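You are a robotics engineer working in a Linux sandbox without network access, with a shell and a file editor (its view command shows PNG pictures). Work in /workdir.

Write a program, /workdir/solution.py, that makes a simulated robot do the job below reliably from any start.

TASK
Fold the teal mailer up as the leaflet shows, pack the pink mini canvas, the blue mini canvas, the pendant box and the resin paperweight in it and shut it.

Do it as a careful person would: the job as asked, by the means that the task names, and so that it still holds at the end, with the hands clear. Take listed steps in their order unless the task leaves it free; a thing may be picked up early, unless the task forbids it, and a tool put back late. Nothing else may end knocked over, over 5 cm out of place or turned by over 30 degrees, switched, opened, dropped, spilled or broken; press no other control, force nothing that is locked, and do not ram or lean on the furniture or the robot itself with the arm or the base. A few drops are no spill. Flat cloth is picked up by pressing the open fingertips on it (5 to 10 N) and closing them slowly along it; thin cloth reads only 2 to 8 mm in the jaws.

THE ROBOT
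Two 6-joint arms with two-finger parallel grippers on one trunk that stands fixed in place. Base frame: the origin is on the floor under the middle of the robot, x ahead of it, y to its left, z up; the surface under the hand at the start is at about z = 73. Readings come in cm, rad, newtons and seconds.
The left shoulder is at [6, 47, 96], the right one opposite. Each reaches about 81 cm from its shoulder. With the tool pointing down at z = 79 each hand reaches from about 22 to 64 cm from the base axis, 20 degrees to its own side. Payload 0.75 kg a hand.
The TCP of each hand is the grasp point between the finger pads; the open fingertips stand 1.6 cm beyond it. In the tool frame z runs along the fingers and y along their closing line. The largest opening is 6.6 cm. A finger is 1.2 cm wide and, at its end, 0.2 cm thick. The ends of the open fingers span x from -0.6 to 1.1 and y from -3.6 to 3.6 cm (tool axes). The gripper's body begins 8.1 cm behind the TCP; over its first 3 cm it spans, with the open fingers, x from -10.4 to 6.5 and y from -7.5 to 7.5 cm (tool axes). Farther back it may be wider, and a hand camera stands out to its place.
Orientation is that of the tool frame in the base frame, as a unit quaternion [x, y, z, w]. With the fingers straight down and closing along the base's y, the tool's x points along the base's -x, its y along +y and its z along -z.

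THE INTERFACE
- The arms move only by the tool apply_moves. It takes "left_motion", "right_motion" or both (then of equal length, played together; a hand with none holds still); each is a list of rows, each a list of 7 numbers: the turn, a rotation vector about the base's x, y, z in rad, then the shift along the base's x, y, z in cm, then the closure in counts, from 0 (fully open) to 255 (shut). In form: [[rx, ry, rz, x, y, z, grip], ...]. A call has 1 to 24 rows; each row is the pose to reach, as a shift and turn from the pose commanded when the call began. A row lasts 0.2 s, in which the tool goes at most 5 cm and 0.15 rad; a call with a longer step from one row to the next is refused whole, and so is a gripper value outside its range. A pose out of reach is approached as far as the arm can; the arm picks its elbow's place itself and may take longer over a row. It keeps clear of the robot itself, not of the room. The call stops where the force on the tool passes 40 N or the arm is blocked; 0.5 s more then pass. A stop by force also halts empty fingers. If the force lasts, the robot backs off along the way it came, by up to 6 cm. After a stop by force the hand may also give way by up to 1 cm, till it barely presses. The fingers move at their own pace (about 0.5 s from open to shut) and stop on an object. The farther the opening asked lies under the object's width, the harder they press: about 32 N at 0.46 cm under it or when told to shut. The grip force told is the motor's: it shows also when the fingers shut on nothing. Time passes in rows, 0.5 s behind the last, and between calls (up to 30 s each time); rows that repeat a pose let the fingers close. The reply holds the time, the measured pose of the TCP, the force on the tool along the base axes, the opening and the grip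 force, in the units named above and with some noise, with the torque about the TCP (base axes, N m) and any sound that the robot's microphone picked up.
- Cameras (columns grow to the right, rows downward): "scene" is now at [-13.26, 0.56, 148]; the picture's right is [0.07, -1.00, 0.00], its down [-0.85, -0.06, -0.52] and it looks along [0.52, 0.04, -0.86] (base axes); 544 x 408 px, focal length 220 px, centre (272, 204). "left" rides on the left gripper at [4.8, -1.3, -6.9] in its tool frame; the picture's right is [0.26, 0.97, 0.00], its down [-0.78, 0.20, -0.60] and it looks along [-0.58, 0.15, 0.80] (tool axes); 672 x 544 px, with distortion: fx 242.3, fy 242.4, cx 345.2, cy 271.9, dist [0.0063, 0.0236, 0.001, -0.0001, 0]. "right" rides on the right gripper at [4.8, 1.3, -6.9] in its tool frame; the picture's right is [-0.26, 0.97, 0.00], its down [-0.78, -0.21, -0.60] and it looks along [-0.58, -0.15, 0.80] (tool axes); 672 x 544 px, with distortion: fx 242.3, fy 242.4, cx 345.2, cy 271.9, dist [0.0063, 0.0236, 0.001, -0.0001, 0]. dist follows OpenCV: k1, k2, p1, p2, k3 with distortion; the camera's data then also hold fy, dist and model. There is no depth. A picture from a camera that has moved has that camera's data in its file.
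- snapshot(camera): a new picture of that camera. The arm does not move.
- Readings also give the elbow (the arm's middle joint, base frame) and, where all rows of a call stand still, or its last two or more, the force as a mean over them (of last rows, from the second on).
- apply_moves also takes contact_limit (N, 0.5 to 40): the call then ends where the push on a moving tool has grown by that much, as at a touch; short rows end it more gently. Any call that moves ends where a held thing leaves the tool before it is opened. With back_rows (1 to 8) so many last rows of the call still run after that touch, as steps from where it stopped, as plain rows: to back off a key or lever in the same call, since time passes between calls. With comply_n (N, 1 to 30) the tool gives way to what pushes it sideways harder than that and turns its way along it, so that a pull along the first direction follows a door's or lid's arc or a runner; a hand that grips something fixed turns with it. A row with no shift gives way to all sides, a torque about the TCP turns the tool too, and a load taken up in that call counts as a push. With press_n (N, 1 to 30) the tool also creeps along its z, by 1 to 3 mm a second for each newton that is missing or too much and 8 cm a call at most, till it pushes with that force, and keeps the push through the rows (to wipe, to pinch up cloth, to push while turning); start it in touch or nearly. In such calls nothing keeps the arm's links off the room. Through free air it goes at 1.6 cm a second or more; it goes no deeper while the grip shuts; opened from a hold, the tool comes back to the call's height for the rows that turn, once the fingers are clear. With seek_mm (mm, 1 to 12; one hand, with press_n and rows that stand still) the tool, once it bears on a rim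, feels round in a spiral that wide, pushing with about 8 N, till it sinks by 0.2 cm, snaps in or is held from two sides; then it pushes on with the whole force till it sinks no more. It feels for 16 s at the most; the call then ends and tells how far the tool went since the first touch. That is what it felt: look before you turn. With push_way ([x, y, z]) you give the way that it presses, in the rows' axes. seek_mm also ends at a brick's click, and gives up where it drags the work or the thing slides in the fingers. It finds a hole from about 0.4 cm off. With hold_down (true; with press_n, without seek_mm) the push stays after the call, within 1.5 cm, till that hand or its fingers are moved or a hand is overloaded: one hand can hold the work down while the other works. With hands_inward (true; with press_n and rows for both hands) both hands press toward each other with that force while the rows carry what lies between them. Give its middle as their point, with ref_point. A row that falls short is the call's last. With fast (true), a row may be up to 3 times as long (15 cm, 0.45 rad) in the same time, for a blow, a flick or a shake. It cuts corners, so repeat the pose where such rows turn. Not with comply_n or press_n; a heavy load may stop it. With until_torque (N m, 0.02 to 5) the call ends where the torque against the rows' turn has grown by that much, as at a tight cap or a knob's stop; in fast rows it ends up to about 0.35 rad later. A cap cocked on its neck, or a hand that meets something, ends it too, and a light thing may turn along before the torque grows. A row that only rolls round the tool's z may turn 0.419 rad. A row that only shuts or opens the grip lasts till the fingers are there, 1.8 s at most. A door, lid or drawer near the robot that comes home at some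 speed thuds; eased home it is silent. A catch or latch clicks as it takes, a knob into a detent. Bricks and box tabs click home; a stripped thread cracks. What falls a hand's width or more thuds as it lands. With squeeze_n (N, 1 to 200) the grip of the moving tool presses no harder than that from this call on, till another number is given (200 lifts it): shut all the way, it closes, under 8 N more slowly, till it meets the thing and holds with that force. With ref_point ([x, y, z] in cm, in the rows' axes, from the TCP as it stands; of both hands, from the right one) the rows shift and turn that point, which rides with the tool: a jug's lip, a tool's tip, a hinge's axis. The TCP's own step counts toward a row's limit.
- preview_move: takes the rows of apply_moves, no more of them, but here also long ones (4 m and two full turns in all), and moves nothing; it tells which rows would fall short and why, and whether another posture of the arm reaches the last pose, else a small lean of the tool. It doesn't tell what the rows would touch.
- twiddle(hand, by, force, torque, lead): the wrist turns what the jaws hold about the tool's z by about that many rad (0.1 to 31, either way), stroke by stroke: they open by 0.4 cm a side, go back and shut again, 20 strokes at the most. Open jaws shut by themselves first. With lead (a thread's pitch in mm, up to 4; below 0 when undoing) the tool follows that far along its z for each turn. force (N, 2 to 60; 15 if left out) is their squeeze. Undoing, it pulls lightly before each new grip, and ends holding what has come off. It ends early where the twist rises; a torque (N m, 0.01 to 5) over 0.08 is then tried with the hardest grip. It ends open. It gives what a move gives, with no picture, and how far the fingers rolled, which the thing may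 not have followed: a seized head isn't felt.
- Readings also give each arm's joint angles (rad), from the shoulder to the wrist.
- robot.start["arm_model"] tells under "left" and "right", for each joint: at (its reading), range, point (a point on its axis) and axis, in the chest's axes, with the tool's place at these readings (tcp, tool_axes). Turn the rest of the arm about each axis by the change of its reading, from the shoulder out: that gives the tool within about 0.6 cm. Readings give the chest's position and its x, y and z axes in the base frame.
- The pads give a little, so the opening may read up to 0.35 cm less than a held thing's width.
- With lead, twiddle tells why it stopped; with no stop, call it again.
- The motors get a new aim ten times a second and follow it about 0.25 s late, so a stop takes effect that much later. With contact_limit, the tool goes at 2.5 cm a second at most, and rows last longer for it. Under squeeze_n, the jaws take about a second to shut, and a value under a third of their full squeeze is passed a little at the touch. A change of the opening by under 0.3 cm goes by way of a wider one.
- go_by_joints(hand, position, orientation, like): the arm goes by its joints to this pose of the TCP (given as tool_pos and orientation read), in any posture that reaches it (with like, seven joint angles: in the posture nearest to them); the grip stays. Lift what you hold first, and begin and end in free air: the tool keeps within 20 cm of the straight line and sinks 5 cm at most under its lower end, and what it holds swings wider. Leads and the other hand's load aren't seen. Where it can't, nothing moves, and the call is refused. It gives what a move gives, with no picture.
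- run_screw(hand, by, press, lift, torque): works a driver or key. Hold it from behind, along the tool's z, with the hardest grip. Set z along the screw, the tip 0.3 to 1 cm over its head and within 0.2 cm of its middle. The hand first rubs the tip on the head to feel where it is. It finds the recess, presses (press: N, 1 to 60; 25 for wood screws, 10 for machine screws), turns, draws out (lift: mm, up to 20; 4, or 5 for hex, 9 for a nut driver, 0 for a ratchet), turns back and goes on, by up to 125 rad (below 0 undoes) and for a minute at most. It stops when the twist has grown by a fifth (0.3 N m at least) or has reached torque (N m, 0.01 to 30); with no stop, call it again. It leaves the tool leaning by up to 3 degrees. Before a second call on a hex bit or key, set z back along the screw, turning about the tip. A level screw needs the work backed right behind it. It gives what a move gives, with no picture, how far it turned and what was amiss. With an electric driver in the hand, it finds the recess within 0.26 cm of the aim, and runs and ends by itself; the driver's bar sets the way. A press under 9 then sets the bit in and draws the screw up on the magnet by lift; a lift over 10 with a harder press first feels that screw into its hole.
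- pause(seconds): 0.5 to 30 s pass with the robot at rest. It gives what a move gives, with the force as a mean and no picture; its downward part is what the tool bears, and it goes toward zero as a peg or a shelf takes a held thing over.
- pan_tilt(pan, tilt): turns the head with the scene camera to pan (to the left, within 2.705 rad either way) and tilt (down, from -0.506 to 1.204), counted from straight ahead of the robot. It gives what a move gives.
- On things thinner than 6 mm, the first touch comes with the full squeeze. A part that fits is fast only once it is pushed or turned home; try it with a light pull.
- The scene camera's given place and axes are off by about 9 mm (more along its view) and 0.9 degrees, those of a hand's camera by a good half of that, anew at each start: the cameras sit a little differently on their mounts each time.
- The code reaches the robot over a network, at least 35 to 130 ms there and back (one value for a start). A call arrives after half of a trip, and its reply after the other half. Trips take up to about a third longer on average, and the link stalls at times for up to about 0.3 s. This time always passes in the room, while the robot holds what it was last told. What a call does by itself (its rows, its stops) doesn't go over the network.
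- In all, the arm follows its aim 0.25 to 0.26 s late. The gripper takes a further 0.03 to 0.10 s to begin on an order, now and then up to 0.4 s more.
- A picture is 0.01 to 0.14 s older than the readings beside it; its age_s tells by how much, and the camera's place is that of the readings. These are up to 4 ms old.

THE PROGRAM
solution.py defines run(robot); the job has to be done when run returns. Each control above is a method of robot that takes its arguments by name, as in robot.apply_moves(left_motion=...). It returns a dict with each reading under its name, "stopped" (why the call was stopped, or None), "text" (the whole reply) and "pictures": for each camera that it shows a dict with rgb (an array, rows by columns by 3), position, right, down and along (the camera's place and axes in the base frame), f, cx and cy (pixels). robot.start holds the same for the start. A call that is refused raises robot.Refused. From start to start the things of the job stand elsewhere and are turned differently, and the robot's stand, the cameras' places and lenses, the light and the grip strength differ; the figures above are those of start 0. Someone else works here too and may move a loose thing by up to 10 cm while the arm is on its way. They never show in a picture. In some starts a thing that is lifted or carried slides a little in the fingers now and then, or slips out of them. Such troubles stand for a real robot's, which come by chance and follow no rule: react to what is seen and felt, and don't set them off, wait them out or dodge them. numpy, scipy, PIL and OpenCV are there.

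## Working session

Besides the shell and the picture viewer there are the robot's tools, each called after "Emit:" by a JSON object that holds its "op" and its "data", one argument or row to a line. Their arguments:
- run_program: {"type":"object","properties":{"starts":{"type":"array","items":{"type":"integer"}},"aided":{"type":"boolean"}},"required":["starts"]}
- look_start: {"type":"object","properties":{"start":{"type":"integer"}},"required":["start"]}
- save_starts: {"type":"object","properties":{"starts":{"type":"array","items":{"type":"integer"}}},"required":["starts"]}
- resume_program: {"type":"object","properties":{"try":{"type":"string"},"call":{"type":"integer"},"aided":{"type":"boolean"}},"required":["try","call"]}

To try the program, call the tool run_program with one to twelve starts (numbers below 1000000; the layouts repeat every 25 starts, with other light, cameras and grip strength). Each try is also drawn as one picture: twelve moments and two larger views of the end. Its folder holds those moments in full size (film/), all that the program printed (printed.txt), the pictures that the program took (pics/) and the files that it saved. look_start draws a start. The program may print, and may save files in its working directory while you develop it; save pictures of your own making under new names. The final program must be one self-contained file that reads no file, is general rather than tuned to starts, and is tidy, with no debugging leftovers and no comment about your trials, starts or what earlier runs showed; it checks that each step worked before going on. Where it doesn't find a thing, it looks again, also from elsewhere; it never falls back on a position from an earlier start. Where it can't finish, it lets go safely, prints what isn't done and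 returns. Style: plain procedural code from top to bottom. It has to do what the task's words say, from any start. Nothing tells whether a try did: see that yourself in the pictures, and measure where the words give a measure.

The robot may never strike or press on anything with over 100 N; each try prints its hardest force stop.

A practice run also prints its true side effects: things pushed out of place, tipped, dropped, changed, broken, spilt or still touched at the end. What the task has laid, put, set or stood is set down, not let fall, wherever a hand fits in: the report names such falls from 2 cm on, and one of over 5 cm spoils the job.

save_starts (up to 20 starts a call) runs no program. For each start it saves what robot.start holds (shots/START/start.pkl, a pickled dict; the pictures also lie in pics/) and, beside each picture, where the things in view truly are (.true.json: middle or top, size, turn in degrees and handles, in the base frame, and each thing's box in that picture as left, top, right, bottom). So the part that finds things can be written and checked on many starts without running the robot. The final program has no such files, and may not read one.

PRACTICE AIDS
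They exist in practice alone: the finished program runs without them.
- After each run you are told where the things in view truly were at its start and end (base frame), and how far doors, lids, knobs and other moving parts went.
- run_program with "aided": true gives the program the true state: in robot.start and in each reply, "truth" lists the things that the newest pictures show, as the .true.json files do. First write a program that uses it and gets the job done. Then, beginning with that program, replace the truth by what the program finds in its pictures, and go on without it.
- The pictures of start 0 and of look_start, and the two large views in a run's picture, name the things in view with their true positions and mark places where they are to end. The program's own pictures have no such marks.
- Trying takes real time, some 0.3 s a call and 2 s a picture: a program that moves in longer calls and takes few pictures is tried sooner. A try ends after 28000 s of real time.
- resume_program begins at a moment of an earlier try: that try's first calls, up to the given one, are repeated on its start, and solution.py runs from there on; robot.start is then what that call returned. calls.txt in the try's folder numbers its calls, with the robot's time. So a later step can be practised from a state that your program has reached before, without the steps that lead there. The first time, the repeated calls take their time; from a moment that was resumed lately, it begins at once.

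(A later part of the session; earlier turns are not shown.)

```bash
cd /workdir/dev; cat p_head.py p_model.py p_arm.py p_move.py
```

```text
import cv2
import numpy as np
from scipy.spatial.transform import Rotation as Rot

HANDS = ('left', 'right')
UP = np.array([0.0, 0.0, 1.0])
S = {}


def unit(v):
    return np.array(v, float) / np.linalg.norm(v)


def turn_about(axis, degrees):
    return cv2.Rodrigues(unit(axis) * np.radians(degrees))[0]


def frame(along, closing):
    """A tool orientation with the fingers along one direction, closing as nearly as can be along another."""
    z = unit(along)
    y = unit(closing - z * (np.array(closing) @ z))
    return np.c_[np.cross(y, z), y, z]


def flat_pose(x, y, yaw):
    return pose(turn_about(UP, yaw), [x, y, TABLE])


def yaw_of(T):
    return np.degrees(np.arctan2(T[1, 0], T[0, 0]))


# ---------------------------------------------------------------- the mailer's shape
# Mailer frame: origin under the middle of the floor panel, x along the long side, y toward the lid.
CARD = 0.28
TABLE = 73.0


def mirrored(half):
    return half + [(-x, y) for x, y in reversed(half)]


def make_panels():
    """name -> (parent, point on the crease, axis of the fold, outline in the flat blank)"""
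    panels = {
        'floor': (None, None, None, mirrored([(9.82, -5.9), (9.82, 5.9)])),
        'front': ('floor', (0, -5.9), (-1, 0), mirrored([(0.4, -10.62), (0.9, -11.05), (1.08, -11.62), (9.5, -11.62), (9.5, -5.9)])),
        'back': ('floor', (0, 5.9), (1, 0), mirrored([(9.5, 5.9), (9.5, 11.7)])),
        'lid': ('back', (0, 11.7), (1, 0), mirrored([(8.67, 11.7), (8.67, 23.15)])),
        'tuck': ('lid', (0, 23.15), (1, 0), mirrored([(8.2, 23.15), (8.2, 26.1), (7.95, 27.05), (7.25, 27.85), (6.1, 28.25)])),
    }
    ear = [(9.5, 6.15), (14.5, 6.15), (14.88, 6.53), (14.88, 9.8), (12.45, 11.18), (9.5, 11.4)]
    for s, side in ((-1, 'L'), (1, 'R')):
        for name, parent, x0, outline in (
                ('fear', 'front', 9.5, [(x, -y) for x, y in ear]),
                ('bear', 'back', 9.5, ear),
                ('outer', 'floor', 9.82, [(9.82, -5.9), (15.64, -5.9), (15.64, 5.9), (9.82, 5.9)]),
                ('top', 'outer' + side, 15.64, [(15.64, -5.58), (16.32, -5.58), (16.32, 5.58), (15.64, 5.58)]),
                ('inner', 'top' + side, 16.32, [(16.32, -5.55), (21.75, -5.35), (21.75, 5.35), (16.32, 5.55)]),
                ('wing', 'lid', 8.67, [(8.67, 11.85), (9.8, 12.12), (11.0, 12.9), (12.2, 14.35), (13.55, 16.8), (13.55, 20.7), (8.67, 22.42)])):
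            panels[name + side] = (parent, (s * x0, 0), (0, -s), [(s * x, y) for x, y in outline])
    return panels


PANELS = make_panels()
NAMES = list(PANELS)
SLOTS = [[(sx * x, sy * y) for x, y in ((8.89, 1.86), (9.35, 1.86), (9.35, 4.29), (8.89, 4.29))] for sx in (-1, 1) for sy in (-1, 1)]


def make_chart():
    """A raster of the flat blank (20 cells a cm) that holds each panel's number, and points along all panel edges."""
    chart = np.full((900, 960), -1, np.int8)
    rim = []
    for k, name in enumerate(NAMES):
        for hole, outline in enumerate([PANELS[name][3]] + (SLOTS if name == 'floor' else [])):
            poly = np.array(outline, float)
            cv2.fillPoly(chart, [np.round((poly + (24, 14)) * 320).astype(np.int32)], -1 if hole else k, shift=4)
            ahead = np.roll(poly, -1, 0)
            turn = np.sign(np.sum(poly[:, 0] * ahead[:, 1] - poly[:, 1] * ahead[:, 0])) * (-1 if hole else 1)
            for a, b in zip(poly, ahead):
                length = np.linalg.norm(b - a)
                along = (b - a) / length
                count = int(length / 0.4)
                rim += [(k, *(a + (b - a) * (i + 0.5) / count), *along, turn) for i in range(count)]
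    return chart, np.array(rim)


CHART, RIM = make_chart()


def fold(angles):
    """Each panel's turn and shift in the mailer frame, for crease angles in degrees."""
    turns, shifts = {'floor': np.eye(3)}, {'floor': np.array([0, 0, CARD / 2])}
    for name in NAMES[1:]:
        parent, point, axis, _ = PANELS[name]
        turn = cv2.Rodrigues(np.array([*axis, 0.0]) * np.radians(angles.get(name, 0.0)))[0]
        point = np.array([*point, 0.0])
        turns[name] = turns[parent] @ turn
        shifts[name] = shifts[parent] + turns[parent] @ (point - turn @ point)
    return np.array([turns[n] for n in NAMES]), np.array([shifts[n] for n in NAMES])


def on_panel(angles, name, x, y, up=0.0):
    """Where the blank's point (x, y) lies in the mailer frame."""
    turns, shifts = fold(angles)
    k = NAMES.index(name)
    return turns[k] @ [x, y, up] + shifts[k]


def cast(shape, eye, rays):
    """The panel that each ray meets first (-1 for none)."""
    first, nearest = np.full(len(rays), -1), np.full(len(rays), np.inf)
    for k, (turn, shift) in enumerate(zip(*shape)):
        o, d = (eye - shift) @ turn, rays @ turn
        t = (np.sign(o[2]) * CARD / 2 - o[2]) / np.where(np.abs(d[:, 2]) < 1e-9, 1e-9, d[:, 2])
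        col = np.clip((o[0] + t * d[:, 0] + 24) * 20 + 0.5, 0, 959).astype(int)
        row = np.clip((o[1] + t * d[:, 1] + 14) * 20 + 0.5, 0, 899).astype(int)
        hit = (CHART[row, col] == k) & (t > 0) & (t < nearest)
        first[hit], nearest[hit] = k, t[hit]
    return first


# ---------------------------------------------------------------- cameras
# A pose is a 4 x 4 matrix; a camera's columns are the picture's right, its down, its view and its place.
def pose(turn, place):
    T = np.eye(4)
    T[:3, :3], T[:3, 3] = turn, place
    return T


def nudge(v):
    return pose(cv2.Rodrigues(np.array(v[:3], float))[0], v[3:6])


def camera_of(pic):
    u, _, vt = np.linalg.svd(np.array([pic['right'], pic['down'], pic['along']], float).T)
    return pose(u @ vt, pic['position'])


def distort(pic, x, y):
    k1, k2, p1, p2, k3 = pic.get('dist', (0, 0, 0, 0, 0))
    r = np.minimum(x * x + y * y, 6.0)
    g = 1 + r * (k1 + r * (k2 + r * k3))
    return x * g + 2 * p1 * x * y + p2 * (r + 2 * x * x), y * g + p1 * (r + 2 * y * y) + 2 * p2 * x * y


def project(pic, cam, points):
    c = (np.asarray(points, float) - cam[:3, 3]) @ cam[:3, :3]
    z = np.maximum(c[..., 2], 1e-2)
    x, y = distort(pic, c[..., 0] / z, c[..., 1] / z)
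    return np.stack([pic['f'] * x + pic['cx'], pic.get('fy', pic['f']) * y + pic['cy']], -1)


def rays_of(pic, cam, pixels):
    x0, y0 = (pixels[:, 0] - pic['cx']) / pic['f'], (pixels[:, 1] - pic['cy']) / pic.get('fy', pic['f'])
    x0, y0 = np.clip(x0, -2.2, 2.2), np.clip(y0, -2.2, 2.2)
    x, y = x0, y0
    for _ in range(12):
        xd, yd = distort(pic, x, y)
        x, y = x + 0.55 * (x0 - xd), y + 0.55 * (y0 - yd)
    return np.c_[x, y, np.ones_like(x)] @ cam[:3, :3].T


def sample(image, pixels):
    pixels = np.clip(pixels, -1e4, 1e4).astype(np.float32)
    return cv2.remap(image, pixels[..., 0], pixels[..., 1], cv2.INTER_LINEAR, borderMode=cv2.BORDER_REPLICATE)


def in_picture(pic, pixels, margin):
    h, w = pic['rgb'].shape[:2]
    return (pixels[..., 0] > margin) & (pixels[..., 0] < w - 1 - margin) & (pixels[..., 1] > margin) & (pixels[..., 1] < h - 1 - margin)


def channels(pic):
    """Adds to a picture how teal and how bright each pixel is, with the table's colour taken as white."""
    if 'teal' not in pic:
        rgb = cv2.GaussianBlur(pic['rgb'].astype(np.float32), (0, 0), 0.7)
        flat = rgb[::4, ::4].reshape(-1, 3)
        pale = flat[flat.min(1) > 0.6 * flat.max(1)]
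        pale = pale[pale.sum(1) >= np.percentile(pale.sum(1), 75)] if len(pale) > 50 else flat
        pic['white'] = rgb / np.maximum(np.median(pale, 0), 60).astype(np.float32)
        pic['teal'] = (pic['white'][..., 1] + pic['white'][..., 2]) / 2 - pic['white'][..., 0]
        pic['light'] = pic['white'].mean(2)
        pic['is_teal'] = (pic['teal'] > 0.05) & (pic['teal'] > 0.35 * pic['light'])
    return pic


# ---------------------------------------------------------------- fitting the mailer to a picture
def rim_points(shape, eye, rim):
    """Points on the panels' edges, on the face that the eye sees, and the edges' directions."""
    k = rim[:, 0].astype(int)
    turns, shifts = shape[0][k], shape[1][k]
    face = np.sign(np.einsum('ij,ij->i', eye - shifts, turns[:, :, 2]))
    points = np.einsum('ijk,ik->ij', turns, np.c_[rim[:, 1:3], face * CARD / 2]) + shifts
    return points, np.einsum('ijk,ik->ij', turns[:, :, :2], rim[:, 3:5]), face


def outline_in(pic, cam, angles):
    """The edge points that lie on the mailer's outline in this picture, with their pixels and outward normals."""
    shape = fold(angles)
    points, along, face = rim_points(shape, cam[:3, 3], RIM)
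    uv = project(pic, cam, points)
    step = project(pic, cam, points + 0.05 * along) - uv
    scale = np.linalg.norm(step, axis=1) + 1e-9
    normal = np.c_[-step[:, 1], step[:, 0]] / scale[:, None] * (face * RIM[:, 5])[:, None]
    keep = in_picture(pic, uv, 6) & ((points - cam[:3, 3]) @ cam[:3, 2] > 1) & (scale > 0.03)
    for off, want in ((-1.5, RIM[:, 0]), (2.0, -1), (4.0, -1)):
        keep &= cast(shape, cam[:3, 3], rays_of(pic, cam, uv + off * normal)) == want
    return RIM[keep], uv[keep], normal[keep]


def find_edges(pic, uv, normal, reach):
    """Along each normal, the nearest step from teal to something pale. Gives its offset and whether there is one."""
    offs = np.arange(-reach - 7, reach + 8.0)
    line = uv[:, None] + offs[None, :, None] * normal[:, None]
    teal, light = sample(pic['teal'], line), sample(pic['light'], line)
    inside = sample(pic['is_teal'].astype(np.float32), line) > 0.5
    drop = np.zeros_like(teal)
    drop[:, 1:-1] = teal[:, :-2] - teal[:, 2:]
    mid = np.arange(7, len(offs) - 7)
    pale = np.max([light[:, mid + i] - np.maximum(teal[:, mid + i], 0) for i in (2, 4, 7)], 0)
    good = ((drop[:, mid] >= drop[:, mid - 1]) & (drop[:, mid] > drop[:, mid + 1]) & (drop[:, mid] > 0.2 * teal[:, mid - 3])
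            & inside[:, mid - 3] & (teal[:, mid + 3] < 0.45 * teal[:, mid - 3]) & (pale > 0.33) & in_picture(pic, line[:, mid], 3))
    best = mid[np.argmin(np.where(good, np.abs(offs[mid]), 1e3), 1)]
    rows = np.arange(len(uv))
    a, b, c = (drop[rows, best + i] for i in (-1, 0, 1))
    return offs[best] + np.clip(0.5 * (a - c) / np.minimum(a - 2 * b + c, -1e-6), -0.5, 0.5), good.any(1)


def fit_view(pic, cam, angles, loose, slack, reaches=(24, 14, 8, 5, 3, 3)):
    """Moves the camera (given in the mailer frame) and the loose creases till the outline matches the picture.
    loose: crease -> doubt in degrees; slack: 6 doubts of the mailer's pose, in rad and cm.
    Gives the camera, the angles and how many outline points matched, of how many."""
    channels(pic)
    free = list(loose)
    doubt = np.r_[slack, [loose[n] for n in free]]

    def state(v):
        w = v * doubt
        return nudge(w) @ cam, {**angles, **{n: angles.get(n, 0.0) + d for n, d in zip(free, w[6:])}}

    v, matched, total = np.zeros(len(doubt)), 0, 0
    for reach in reaches:
        rim, uv, normal = outline_in(pic, *state(v))
        if len(rim) < 8:
            return cam, angles, 0, len(rim)
        off, found = find_edges(pic, uv, normal, reach)
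        total = len(rim)
        rim, goal, normal = rim[found], (uv + off[:, None] * normal)[found], normal[found]
        if len(rim) < 8:
            return cam, angles, 0, total

        def miss(u):
            c, a = state(u)
            return np.sum((project(pic, c, rim_points(fold(a), c[:3, 3], rim)[0]) - goal) * normal, 1)

        for _ in range(3):
            e = miss(v)
            J = np.array([(miss(v + 1e-3 * d) - e) / 1e-3 for d in np.eye(len(v))]).T
            width = max(0.7, reach / 4)
            w = 0.3 / width ** 2 / (1 + (e / width) ** 2)
            v = v - np.linalg.solve(J.T @ (J * w[:, None]) + np.eye(len(v)), J.T @ (w * e) + v)
        matched = int(np.sum(np.abs(miss(v)) < 1.3))
    return (*state(v), matched, total)
# ---------------------------------------------------------------- the arm's geometry
JOINTS = [0, 1, 3, 4, 5, 6]


def arm_chain(model, chest):
    """Joint readings, points, axes and limits, and the tool's pose at these readings, in the base frame."""
    u, _, vt = np.linalg.svd(np.array(model['tool_axes'], float).T)
    axes = np.array(model['axis'], float)[JOINTS]
    return {'at': np.array(model['at'])[JOINTS], 'points': np.array(model['point'])[JOINTS] + chest,
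            'axes': axes / np.linalg.norm(axes, axis=1)[:, None], 'range': np.array(model['range'])[JOINTS],
            'tool': pose(u @ vt, np.array(model['tcp']) + chest)}


def forward(chain, q):
    """The tool's pose at the joint angles q, and the joints' axes and points."""
    T, axes, points = np.eye(4), [], []
    for axis, point, angle in zip(chain['axes'], chain['points'], q - chain['at']):
        axes.append(T[:3, :3] @ axis)
        points.append(T[:3, :3] @ point + T[:3, 3])
        turn = cv2.Rodrigues(axis * angle)[0]
        T = T @ pose(turn, point - turn @ point)
    return T @ chain['tool'], np.array(axes), np.array(points)


def jacobian(T, axes, points):
    return np.r_[axes.T, np.cross(axes, T[:3, 3] - points).T]


def gap(goal, T):
    """The turn and the shift that take T to the goal."""
    return np.r_[Rot.from_matrix(goal[:3, :3] @ T[:3, :3].T).as_rotvec(), goal[:3, 3] - T[:3, 3]]


def inverse(chain, goal, q):
    """Joint angles near q for a pose, and by how many cm they miss it."""
    weight = np.array([20, 20, 20, 1, 1, 1.0])
    for _ in range(40):
        T, axes, points = forward(chain, q)
        e, J = gap(goal, T) * weight, jacobian(T, axes, points) * weight[:, None]
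        if np.linalg.norm(e) < 2e-3:
            break
        dq = np.linalg.solve(J.T @ J + 0.3 * np.eye(6), J.T @ e)
        q = np.clip(q + dq / max(1, np.abs(dq).max() / 0.3), chain['range'][:, 0], chain['range'][:, 1])
    return q, np.linalg.norm(e)
# ---------------------------------------------------------------- moving the hands
def counts(opening):
    return int(np.clip(round(255 * (1 - opening / 6.6)), 0, 255))


def note(reply):
    if 'left_tool_pos' in reply:
        S['now'] = reply
    return reply


def read_pose(hand):
    return pose(Rot.from_quat(S['now'][hand + '_orientation']).as_matrix(), S['now'][hand + '_tool_pos'])


def true_pose(hand):
    """The reading, corrected by what the hand's camera has shown."""
    T = read_pose(hand)
    return pose(T[:3, :3] @ S['twist'][hand], T[:3, 3] + S['shift'][hand])


def joints(hand):
    return np.array(S['now'][hand + '_joint angles'])[JOINTS]


def as_read(hand, T):
    """What the readings say when the tool truly is at T."""
    return pose(T[:3, :3] @ S['twist'][hand].T, T[:3, 3] - S['shift'][hand])


def between(T, goal, step, turn):
    g = gap(goal, T)
    n = int(max(np.linalg.norm(g[3:]) / step, np.linalg.norm(g[:3]) / turn)) + 1
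    return [pose(cv2.Rodrigues(g[:3] * i / n)[0] @ T[:3, :3], T[:3, 3] + g[3:] * i / n) for i in range(1, n + 1)]


def rebase(hand):
    """Takes the hand's present miss as an error to be made up, not as a load."""
    S['aim'][hand] = inverse(S['chain'][hand], read_pose(hand), joints(hand))[0]


def commands_through(hand, way, step, turn, led):
    """The poses to command, a row apart, for a way of (pose, grip) points. Each joint may be led by its dead band."""
    chain, q, lead, band = S['chain'][hand], S['aim'][hand], S['lead'][hand], S['band'][hand]
    T = forward(chain, q)[0]
    last = forward(chain, q + lead)[0]
    out = [(last, S['grip'][hand])]
    for goal, grip in way:
        S['grip'][hand] = S['grip'][hand] if grip is None else grip
        for T in between(T, as_read(hand, goal), step, turn):
            ahead = inverse(chain, T, q)[0]
            q, lead = ahead, np.clip(lead + 12 * led * (ahead - q), -band, band)
            out += [(C, S['grip'][hand]) for C in between(out[-1][0], forward(chain, q + lead)[0], 4.8, 0.145)]
    S['aim'][hand], S['lead'][hand] = q, lead
    return out


def play(ways, step=3.5, turn=0.125, touching=False, led=True, **options):
    """Takes one or both hands through their ways. A hand that is touching keeps its aim, so it presses but does not wind up."""
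    plans = {hand: commands_through(hand, way, step, turn, led) for hand, way in ways.items()}
    count = max(len(plan) for plan in plans.values())
    plans = {hand: plan + plan[-1:] * (count - len(plan)) for hand, plan in plans.items()}
    for i in range(0, count - 1, 24):
        motions = {hand + '_motion': [[*map(float, gap(C, plan[i][0])), grip] for C, grip in plan[i + 1:i + 25]] for hand, plan in plans.items()}
        reply = note(S['robot'].apply_moves(**motions, **options))
        if reply['stopped']:
            break
    for hand in HANDS:
        if reply['stopped']:
            S['lead'][hand] = np.zeros(6)
        if reply['stopped'] or (hand in plans and not touching):
            rebase(hand)
    return not reply['stopped']


def move(hand, *goals, grip=None, **options):
    return play({hand: [(goal, grip) for goal in goals]}, **options)


def aim_of(hand):
    T = forward(S['chain'][hand], S['aim'][hand])[0]
    return pose(T[:3, :3] @ S['twist'][hand], T[:3, 3] + S['shift'][hand])


def settle(hand, goal, near=0.2, tries=2):
    """Corrects the hand's pose in free air till it is near the goal."""
    for _ in range(tries):
        g = gap(goal, true_pose(hand))
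        if np.linalg.norm(g[3:]) < near and np.linalg.norm(g[:3]) < 0.12 * near:
            break
        move(hand, goal)
    return np.linalg.norm(gap(goal, true_pose(hand))[3:])


def shifted(T, by):
    return pose(T[:3, :3], T[:3, 3] + by)


def tip_of(finger=0, opening=6.6):
    """A fingertip in the tool frame: finger is -1 or 1 for one of them, 0 for the middle between them."""
    return np.array([0.36, finger * opening / 2, 1.64])


def at(point, turn, tip):
    """The tool's pose that puts the tip at a point, both point and turn being given in the mailer frame."""
    return S['mailer'] @ pose(turn, np.array(point, float) - turn @ tip)


def where(hand, tip):
    """The tip's place in the mailer frame."""
    return (np.linalg.inv(S['mailer']) @ true_pose(hand) @ [*tip, 1])[:3]


def wait(seconds):
    note(S['robot'].pause(seconds=seconds))


def snapshot(camera):
    return note(S['robot'].snapshot(camera=camera))['pictures'][camera]


def begin(robot):
    S.update(robot=robot, now=robot.start, grip={h: 0 for h in HANDS}, twist={h: np.eye(3) for h in HANDS},
             shift={h: np.zeros(3) for h in HANDS}, angles={}, mount={}, usual={h: np.eye(3) for h in HANDS})
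    S['chain'] = {h: arm_chain(robot.start['arm_model'][h], np.array(robot.start['chest position'])) for h in HANDS}
    S.update(aim={}, lead={h: np.zeros(6) for h in HANDS}, band={h: np.radians([0.15, 1.15, 0.4, 0.2, 0.35, 0.15]) for h in HANDS})
    for hand in HANDS:
        rebase(hand)
        S['mount'][hand] = fit_mount(robot.start['pictures'][hand], nominal_mount(hand), robot.start[hand + '_grip_width'])[0]
```

```bash
cd /workdir/dev; cat p_look.py p_ops.py
```

```text
# ---------------------------------------------------------------- getting about
PARK = {'left': pose(frame(-UP, [0, 1, 0]), [31, 62, 104]), 'right': pose(frame(-UP, [0, 1, 0]), [30, -45, 103])}


def sine(degrees):
    return np.sin(np.radians(degrees))


def cosine(degrees):
    return np.cos(np.radians(degrees))


def wrap(degrees):
    return (degrees + 180) % 360 - 180


def posture(hand, T):
    """Joint angles for a pose, with the elbow up, and by how many cm they miss it."""
    chain, goal = S['chain'][hand], as_read(hand, T)
    wrist = goal[:3, 3] - 20 * goal[:3, 2] - chain['points'][0]
    seed = np.array([-np.arctan2(wrist[1], wrist[0]), 0.2, 1.5, 0, 1.4, 0])
    fits = [inverse(chain, goal, seed + [0, 0, 0, 0, 0, roll]) for roll in (0, -2, 2)]
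    return min(fits, key=lambda f: f[1] + 0.05 * abs(f[0][3]))


def strain(hand, poses):
    """How badly the arm would miss a way through these poses; the wrist's roll counts a little."""
    q, worst = posture(hand, poses[0])
    T = as_read(hand, poses[0])
    for goal in poses:
        for T in between(T, as_read(hand, goal), 8, 0.3):
            q, miss = inverse(S['chain'][hand], T, q)
            worst = max(worst, miss + 0.03 * abs(q[5]) + 0.3 * max(0, abs(q[5]) - 2.85))
    return worst


def raised(T, height):
    return shifted(T, UP * max(0, height - T[2, 3]))


def travel(hand, goal, height, grip=None):
    """Goes up to a height, across by the joints, and down to the goal."""
    up, over = raised(aim_of(hand), height), raised(goal, height)
    chain = S['chain'][hand]
    start, end = inverse(chain, as_read(hand, up), S['aim'][hand])[0], posture(hand, over)[0]
    count = int(np.abs(end - start).max() / 0.11) + 1
    way = [forward(chain, start + (end - start) * i / count)[0] for i in range(1, count + 1)]
    way = [raised(pose(T[:3, :3] @ S['twist'][hand], T[:3, 3] + S['shift'][hand]), height - 1) for T in way]
    return play({hand: [(up, None)] + [(T, grip) for T in way + [goal]]}, step=4.5, turn=0.14)


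def park(hand):
    if np.linalg.norm(true_pose(hand)[:3, 3] - PARK[hand][:3, 3]) > 4:
        travel(hand, PARK[hand], 102)


# ---------------------------------------------------------------- keeping track of the mailer
def look(hand, loose=None, wide=1, mailer_moves=True):
    """Takes a picture with a hand's camera and corrects the creases, the hand's lean and height, and the mailer's pose
    (or, if that is known, all of the hand's pose). Tells whether the mailer was recognised."""
    pic = snapshot(hand)
    guess = np.linalg.inv(S['mailer']) @ true_pose(hand) @ S['mount'][hand]
    cam, angles, matched, total = fit_hand_view(pic, guess, S['angles'], loose or {}, wide)
    S['fit'] = pic, cam, angles, matched, total
    if matched < max(25, 0.35 * total):
        return False
    S['angles'] = angles
    seen, read = cam @ np.linalg.inv(S['mount'][hand]), read_pose(hand)
    if mailer_moves:
        lean = np.cross(seen[2, :3], (read[:3, :3] @ S['usual'][hand])[2])
        S['twist'][hand] = S['usual'][hand] @ cv2.Rodrigues(lean)[0]
        S['shift'][hand] = UP * (TABLE + seen[2, 3] - read[2, 3])
        S['mailer'] = level(true_pose(hand) @ np.linalg.inv(seen))
    else:
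        T = S['mailer'] @ seen
        S['twist'][hand], S['shift'][hand] = read[:3, :3].T @ T[:3, :3], T[:3, 3] - read[:3, 3]
    return True


def overview(height=17):
    """A pose from which the left hand's camera sees the mailer."""
    x, y = S['mailer'][:2, 3]
    return pose(frame(-UP, [0, 1, 0]), [np.clip(x - 5, 30, 48), max(y, 5), TABLE + height])


def find_mailer(loose=None):
    """Finds the mailer afresh: roughly with the head's camera, then with the left hand's."""
    for pan, tilt in ((0.45, 0.95), (0.1, 1.0), (0.75, 0.9)):
        park('left')
        note(S['robot'].pan_tilt(pan=pan, tilt=tilt))
        T = mailer_in_scene(snapshot('scene'), S['angles'])
        if T is None:
            continue
        S['mailer'] = T
        travel('left', overview(27 if S['angles'].get('back', 0) > 20 else 17), 100, grip=0)
        if look('left', loose, 3):
            error = wrap(yaw_of(T) - yaw_of(S['mailer']))
            if abs(error) < 8:
                turn = true_pose('left')[:3, :3]
                S['twist']['left'] = S['usual']['left'] = S['twist']['left'] @ turn.T @ turn_about(UP, error) @ turn
                return look('left', loose)
    return False


# ---------------------------------------------------------------- sliding and holding the mailer
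HUB = (38.5, 39.0)


def pressing(force):
    return {'press_n': force, 'push_way': [0, 0, -1], 'touching': True}


def press_down(hand, T, force, **options):
    """Sets the fingertips down at a pose and presses."""
    move(hand, shifted(T, UP * 1.2))
    settle(hand, shifted(T, UP * 1.2), 0.15)
    move(hand, shifted(T, UP * 0.1), step=1)
    return move(hand, *[aim_of(hand)] * 5, **pressing(force), **options)


def lift_off(hand, by=5, grip=None, **options):
    move(hand, shifted(aim_of(hand), UP * 1.2), touching=True, grip=grip, **options)
    rebase(hand)
    move(hand, shifted(aim_of(hand), UP * by))


def clear_height():
    """How high the tool must be to pass over the mailer."""
    return TABLE + (28 if S['angles'].get('back', 0) > 15 else 11)


def middle_of(M):
    """The point about which the flat blank turns in the least room, and its yaw."""
    return np.array([*(M @ [0, 5, 0, 1])[:2], yaw_of(M)])


def ride(stops):
    """Mailer poses, a small step apart, through stops of its middle and yaw."""
    way = []
    for a, b in zip(stops, stops[1:]):
        a, b = np.array(a), np.array(b)
        count = int(max(np.linalg.norm(b[:2] - a[:2]) / 2.5, abs(b[2] - a[2]) / 6)) + 1
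        way += [flat_pose(*(a + (b - a) * i / count)) @ pose(np.eye(3), [0, -5, 0]) for i in range(1, count + 1)]
    return way


def see_mailer(loose=None, wide=1):
    return look('left', loose, wide) or look('left', loose, 3) or find_mailer(loose)


def drag(spots, shift, turn):
    """Presses the open fingertips on one of these spots of the flat blank and drags it. The fingers slip, so they go farther than it should."""
    def stroke(spot, s):
        start = middle_of(S['mailer'])
        way = [S['mailer']] + ride([start, start + [*(1.15 * shift), turn]])
        turns = [turn_about(UP, turn * f) @ frame(-UP, [0, s, 0]) for f in np.linspace(-0.3, 0.7, len(way))]
        return [M @ pose(R, [*spot, CARD] - R @ tip_of()) for M, R in zip(way, turns)]

    def cost(choice):
        way = stroke(*choice)
        return strain('left', way[::3] + way[-1:]) + max(0, 33 - min(T[0, 3] for T in way)) + 0.02 * np.linalg.norm(choice[0])

    choice = min([(spot, s) for spot in spots for s in (1, -1)], key=cost)
    before = S['mailer']
    travel('left', shifted(stroke(*choice)[0], UP * 7), TABLE + 9, grip=0)
    if not see_mailer(wide=2) or np.linalg.norm(gap(before, S['mailer']) * [20, 20, 20, 1, 1, 1]) > 3 or true_pose('left')[2, 3] > TABLE + 12:
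        return
    way = stroke(*choice)
    press_down('left', way[0], 7)
    sunk = aim_of('left')[2, 3] - way[0][2, 3]
    move('left', *[shifted(T, UP * sunk) for T in way[1:]], step=2.6, turn=0.14, led=False, **pressing(7))
    show('dragged')
    lift_off('left')
    find_mailer()


def bring_blank():
    """Drags the flat blank to where it can be turned, and turns it till its front wall points roughly along the arm."""
    for _ in range(9):
        x, y, yaw = middle_of(S['mailer'])
        shift = np.array(HUB) - (x, y)
        turn = min((wrap(goal - yaw) for goal in (-22, 183)), key=abs)
        if np.linalg.norm(shift) > (4 if abs(turn) > 22 else 6):
            drag([(0, 0), (0, 8), (0, 16), (7, 0), (-7, 0), (14, 0), (-14, 0), (0, -7)], shift, 0)
        elif abs(turn) > 22:
            drag([(12.2 * a, 5.9 * b) for a in (1, -1) for b in (1, -1)], shift, np.clip(turn, -60, 60))
        else:
            return True
    return False


# ---------------------------------------------------------------- bending flaps
# A hinge is a point on a crease and the way the flat flap points from it, in the mailer frame.
FRONT = (np.array([-2.4, -5.9, 0]), np.array([0, -1.0, 0]))
NOTCH = (np.array([0, -5.9, 0]), FRONT[1])


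def rolled(out, s, roll):
    """The tool's turn with the fingers across a crease, leaning inward by roll; the finger s is the outer one."""
    return frame(-UP * cosine(roll) + out * sine(roll), s * (out * cosine(roll) + UP * sine(roll)))


def arc(out, angle):
    return out * cosine(angle) + UP * sine(angle)


def on_flap(hinge, s, angle, radius=2.9):
    """The tool's pose with the fingers along a flap that stands at this angle, and their tips this far from the crease."""
    return at(hinge[0] + UP * CARD / 2 + radius * arc(hinge[1], angle), rolled(hinge[1], s, angle - 90), tip_of())


def better_way_round(way_of):
    """Which of the hand's two ways round suits a way; way_of gives the poses for each."""
    return min((1, -1), key=lambda s: strain('left', way_of(s)))


def lift_edge(hinge, name, depth):
    """Raises a flat flap: one fingertip presses behind its crease, the other catches its edge, and the hand rolls over.
    Gives the roll up to which the edge was held."""
    crease, out = hinge
    spot = crease - out * min(6.35 - depth, 1.45)
    s = better_way_round(lambda s: [at(spot + UP * 4, rolled(out, s, r), tip_of(-s)) for r in (0, 42, -50)])
    if np.linalg.norm(where('left', tip_of(-s)) - spot) > 9:
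        travel('left', at(spot + UP * 6, rolled(out, s, -2.6), tip_of(-s)), clear_height(), grip=0)
    move('left', at(spot + UP * 4, rolled(out, s, -2.6), tip_of(-s)), grip=0)
    if not (look('left', {name: 8}, 2) or look('left', {name: 20}, 3)):
        find_mailer({name: 20})
        return 0
    move('left', at(spot + UP * 2, rolled(out, s, -2.6), tip_of(-s)))
    held = 0
    if press_down('left', at(spot + UP * 0.2, rolled(out, s, -2.6), tip_of(-s)), 13, led=False):
        move('left', aim_of('left'), aim_of('left'), grip=counts(depth - 0.7), squeeze_n=11, led=False, **pressing(13))
        tip = tip_of(-s, S['now']['left_grip_width'])
        pivot = (np.linalg.inv(S['mailer']) @ aim_of('left') @ [*tip, 1])[:3]
        for roll in (2, 4.5, 7, 10, 14, 19, 26, 34, 42):
            pivot[2] = (np.linalg.inv(S['mailer']) @ aim_of('left') @ [*tip, 1])[2]
            move('left', at(pivot - out * 0.06 * (roll + 2.6), rolled(out, s, roll), tip), turn=0.06, led=False, **pressing(13))
            if S['now']['left_grip_force'] < 3:
                break
            held = roll
    show('rolled %s' % held)
    S['angles'][name] = max(S['angles'].get(name, 0), 0.68 * held - 7)
    lift_off('left', 4, grip=0, squeeze_n=200)
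    move('left', at(spot + UP * 7, rolled(out, s, 0), tip_of(-s)))
    return held


def raise_flap(hinge, name, depth):
    """Lifts a flap's edge, a little more with each try, till a finger fits under it."""
    for _ in range(10):
        if lift_edge(hinge, name, depth) >= 26 and see_mailer({name: 14}, 3) and S['angles'][name] > 11:
            return True
    return False


def take_flap(hinge, name, s):
    """Pinches a raised flap, and gives the angle at which the hand then holds it (None if it does not)."""
    crease, out = hinge
    angle = S['angles'][name]
    if angle < 42:
        outer = tip_of(s)
        travel('left', at(crease + out * 8 + UP * 3, rolled(out, s, -58), outer), clear_height(), grip=0)
        if not look('left', {name: 8}, 2):
            return None
        move('left', at(crease + out * 6.5 + UP * 0.5, rolled(out, s, -58), outer))
        settle('left', at(crease + out * 6.5 + UP * 0.5, rolled(out, s, -58), outer))
        move('left', at(crease + out * 2.6 + UP * 0.5, rolled(out, s, -58), outer), step=1.5)
        play({'left': [(at(crease + out * (2.6 - 0.3 * f) + UP * (0.5 + 2 * f), rolled(out, s, -58 + 13 * f), tip_of(s, 6.6 * (1 - f))), int(255 * f))
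                       for f in np.linspace(0.1, 1, 8)]}, touching=True, squeeze_n=200)
        angle = 45
    else:
        angle = max(angle, 52)
        travel('left', on_flap(hinge, s, angle, 8.5), clear_height(), grip=counts(4.0))
        if not look('left', {name: 8}, 2):
            return None
        angle = max(S['angles'][name], 52)
        move('left', on_flap(hinge, s, angle, 7), on_flap(hinge, s, angle))
        settle('left', on_flap(hinge, s, angle))
    move('left', *[on_flap(hinge, s, angle)] * 3, grip=255, squeeze_n=200, touching=True)
    S['angles'][name] = angle
    show('taken')
    return angle


def bend(hinge, name, s, to):
    angle = S['angles'][name]
    S['angles'][name] = to
    return move('left', *[on_flap(hinge, s, a) for a in np.linspace(angle, to, int(abs(to - angle) / 8) + 2)[1:]], touching=True, turn=0.09)


def leave_flap(hinge, name, s, rest):
    """Eases the held flap back to where it will rest, and lets go."""
    bend(hinge, name, s, max(rest, 55))
    move('left', aim_of('left'), aim_of('left'), grip=counts(4.0), touching=True)
    rebase('left')
    move('left', on_flap(hinge, s, max(rest, 55), 9))
    S['angles'][name] = rest


def slide_way(start, goal, by):
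    """The mailer's poses on its way from one pose to another, turning by so many degrees."""
    a, b = middle_of(start), middle_of(goal)
    b[2] = a[2] + by
    return ride([a, *([(*HUB, a[2]), (*HUB, b[2])] if abs(by) > 40 and S['angles'].get('back', 0) < 40 else []), b])


def fold_front(goal):
    """Takes the raised front wall, bends it far over and slides the blank by it to the goal."""
    start = S['mailer']
    by = wrap(yaw_of(goal) - yaw_of(start))

    def carried(s):
        grasp = np.linalg.inv(S['mailer']) @ on_flap(FRONT, s, 84)
        return [M @ grasp for M in slide_way(S['mailer'], goal, by)]

    s = better_way_round(lambda s: [on_flap(FRONT, s, a) for a in (32, 90, 147, 84)] + carried(s)[::3] + carried(s)[-1:])
    if take_flap(FRONT, 'front', s) is None:
        return False
    bend(FRONT, 'front', s, 147)
    wait(24)
    show('front')
    bend(FRONT, 'front', s, 84)
    move('left', *carried(s), touching=True)
    S['mailer'] = goal
    show('carried')
    leave_flap(FRONT, 'front', s, 84)


# ---------------------------------------------------------------- the ears
def wall_of(ear):
    return 'front' if ear[0] == 'f' else 'back'


def on_ear(ear, s, slant, wall, angle, back=0.0):
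    """The tool's pose on an ear, for these angles of its wall and itself. The fingers come over its top edge, or slanted from its tip."""
    sx, sy = 1 if ear[-1] == 'R' else -1, 1 if ear[0] == 'b' else -1
    turns, shifts = fold({wall_of(ear): wall, ear: angle})
    k, out = NAMES.index(ear), np.array([sx * sine(slant), sy * cosine(slant), 0])
    return at(turns[k] @ (np.array([sx * 11.7, sy * 8.9, 0]) + back * out) + shifts[k], turns[k] @ frame(-out, s * UP), tip_of())


def stepwise(stops, size=8):
    """Points between the stops, a small step apart."""
    stops = np.array(stops, float)
    return [a + (b - a) * f for a, b in zip(stops, stops[1:]) for f in np.linspace(0, 1, int(np.abs(b - a).max() / size) + 2)[1:]]


def work_ear(ear, stops, slants):
    """Pinches an ear and takes it through these angles of its wall and itself."""
    wall = wall_of(ear)

    def now():
        return S['angles'].get(wall, 0), S['angles'].get(ear, 0)

    s, slant = min([(s, slant) for s in (1, -1) for slant in slants],
                   key=lambda c: strain('left', [on_ear(ear, *c, *now(), 7)] + [on_ear(ear, *c, *a) for a in [now()] + stops]))
    print(ear, s, slant)
    travel('left', on_ear(ear, s, slant, *now(), 7), clear_height(), grip=counts(4.0))
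    if not look('left', {ear: 8, wall: 8, 'lid': 4}, 2):
        return False
    move('left', on_ear(ear, s, slant, *now(), 4.5), on_ear(ear, s, slant, *now()))
    settle('left', on_ear(ear, s, slant, *now()))
    move('left', *[on_ear(ear, s, slant, *now())] * 3, grip=255, squeeze_n=200, touching=True)
    show('ear taken')
    for stop in stops:
        move('left', *[shifted(on_ear(ear, s, slant, *a), UP * 0.3) for a in stepwise([now(), stop])], touching=True, turn=0.09)
        S['angles'].update({wall: stop[0], ear: stop[1]})
        snapshot('scene'); show('ear at %s' % (stop,))
        if max(stop) > 120:
            wait(24 if stop[0] > 120 else 12)
    move('left', aim_of('left'), aim_of('left'), grip=counts(4.0), touching=True)
    rebase('left')
    move('left', on_ear(ear, s, slant, *now(), 7))
    snapshot('scene'); show('left it')
    return look('left', {ear: 14, wall: 14, 'lid': 4}, 2)


def fold_back():
    hinge = (np.array([9.5, 8.3, 0]), np.array([1.0, 0, 0]))
    if not raise_flap(hinge, 'bearR', 5.4):
        return False
    checkpoint('earlifted')
    s = better_way_round(lambda s: [on_flap(hinge, s, a) for a in (32, 90, 115)])
    if take_flap(hinge, 'bearR', s) is None:
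        return False
    bend(hinge, 'bearR', s, 110)
    leave_flap(hinge, 'bearR', s, 55)
    show('ear up')
    checkpoint('earup')
    return work_ear('bearR', [(45, 25), (90, 0), (143, -18), (62, 0), (62, 142), (84, 86)], [50])


def carry(goal, by=None):
    """Slides the mailer by its standing front wall."""
    by = wrap(yaw_of(goal) - yaw_of(S['mailer'])) if by is None else by
    rest = S['angles']['front']

    def carried(s):
        grasp = np.linalg.inv(S['mailer']) @ on_flap(FRONT, s, max(rest, 52))
        return [M @ grasp for M in slide_way(S['mailer'], goal, by)]

    s = better_way_round(lambda s: [on_flap(FRONT, s, rest, 8.5)] + carried(s)[::3] + carried(s)[-1:])
    if take_flap(FRONT, 'front', s) is None:
        return False
    move('left', *carried(s), touching=True)
    S['mailer'] = goal
    leave_flap(FRONT, 'front', s, rest)
    return see_mailer({'front': 8}, 2)


# ---------------------------------------------------------------- the side walls
def outward(side):
    return np.array([1.0 if side == 'R' else -1.0, 0, 0])


def side_angles(side, outer, roll):
    top = np.interp(roll, (0, 60, 150, 180), (0, 8, 12, 90))
    return {'outer' + side: outer, 'top' + side: top, 'inner' + side: roll - top}


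def side_point(side, outer, roll, x, up=0.0):
    """The point of a side's inner wall that lay at x in the flat blank."""
    return on_panel(side_angles(side, outer, roll), 'inner' + side, x * outward(side)[0], 0, up)


def on_side(side, s, outer, roll, x=18.9):
    return at(side_point(side, outer, roll, x), rolled(outward(side), s, outer + roll - 90), tip_of())


def roll_of(side):
    return S['angles'].get('top' + side, 0) + S['angles'].get('inner' + side, 0)


def side_doubts(side, doubt=8):
    return {'outer' + side: doubt, 'top' + side: 3, 'inner' + side: doubt}


def raise_side(side, foot):
    """Takes the inner wall, tips the mailer up on its other end and lets it buckle at the outer wall's crease."""
    out, name = outward(side), 'inner' + side
    hinge = (out * 16.2, out)

    def tipped(s, slope, outer, roll, shove):
        turn = turn_about(np.cross(out, UP), slope)
        tip = pose(turn, turn @ out * foot - out * (foot + shove))
        return S['mailer'] @ tip @ np.linalg.inv(S['mailer']) @ on_side(side, s, outer, roll)

    stops = [(0, 0, 45, 0), (20, 0, 22, 0), (63, 0, 22, 0), (63, 13, 62, 0.5), (40, 34, 62, 1.0), (15, 58, 62, 1.2), (0, 76, 62, 1.2), (0, 105, 65, 1.2), (0, 62, 45, 1.2)]
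    s = better_way_round(lambda s: [on_side(side, s, 0, 32)] + [tipped(s, *a) for a in stops])
    if take_flap(hinge, name, s) is None:
        return False
    for a, b in zip(stops, stops[1:]):
        move('left', *[tipped(s, *c) for c in stepwise([a, b])], touching=True, turn=0.09)
        snapshot('scene'); show('side at %s' % (b,))
        if b[1] > 100:
            wait(15)
    S['mailer'] = shifted(S['mailer'], S['mailer'][:3, :3] @ out * -1.2)
    move('left', aim_of('left'), aim_of('left'), grip=counts(4.0), touching=True)
    rebase('left')
    move('left', on_side(side, s, 62, 45, 25))
    S['angles'].update(side_angles(side, 62, 45))
    return look('left', side_doubts(side), 2)


def roll_side(side):
    """Pushes the inner wall over with the back of a finger, then squeezes the double wall."""
    out = outward(side)
    edge = side_point(side, S['angles']['outer' + side], roll_of(side), 21.9)

    def over(s, edge, gap=0.0):
        return at(edge + 2.1 * arc(out, -23) + arc(out, 67) * (0.2 + gap), rolled(out, s, 45), tip_of(-s))

    def pushing(s, lean):
        return at(side_point(side, 90, 85, 20.2, -0.6), rolled(out, s, lean), tip_of(-s))

    def astride(s, roll):
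        inner = side_point(side, 90, roll, 20.2, -0.2)
        outer = out * 10.15 + UP * min(inner[2], 4.0)
        lean = np.degrees(np.arctan2((outer - inner)[2], (outer - inner) @ out))
        return at((inner + outer) / 2, rolled(out, s, lean), tip_of()), counts(np.linalg.norm(outer - inner))

    s = better_way_round(lambda s: [over(s, edge, 2), pushing(s, 45), pushing(s, -20)])
    move('left', shifted(over(s, edge, 2), UP * 4 - out * 2), over(s, edge, 1.5), grip=0)
    settle('left', over(s, edge, 1.5))
    snapshot('left'); show('over')
    move('left', over(s, edge, -0.4), over(s, out * 7.5 + UP * min(edge[2] - 0.8, 9.7)), touching=True, step=1.5)
    snapshot('left'); snapshot('scene'); show('ceiling')
    move('left', over(s, out * 4.6 + UP * 8.3), pushing(s, 40), touching=True, step=1.5)
    snapshot('left'); snapshot('scene'); show('ceiling')
    move('left', *[pushing(s, a) for a in range(34, -21, -6)], touching=True)
    snapshot('left'); snapshot('scene'); show('rolled')
    checkpoint('straddle')
    for rolls in ((95, 100, 112), (122, 130), (138, 146, 154), (162, 170, 178)):
        ok = play({'left': [astride(s, a) for a in rolls]}, touching=True, squeeze_n=14, step=0.7, turn=0.06)
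        snapshot('left'); snapshot('scene'); show('%d' % rolls[-1])
        if not ok: return
    middle = astride(s, 180)[0]
    move('left', middle, middle, middle, grip=255, squeeze_n=20, touching=True)
    snapshot('left'); snapshot('scene'); show('squeezed')
    checkpoint('squeezed')
    move('left', shifted(middle, -UP), shifted(middle, -UP), touching=True, step=0.4)
    snapshot('scene'); show('pressed')
    move('left', middle, middle, grip=counts(4), squeeze_n=200, touching=True)
    rebase('left')
    move('left', shifted(middle, UP * 9))
    snapshot('left'); snapshot('scene'); show('off')
```

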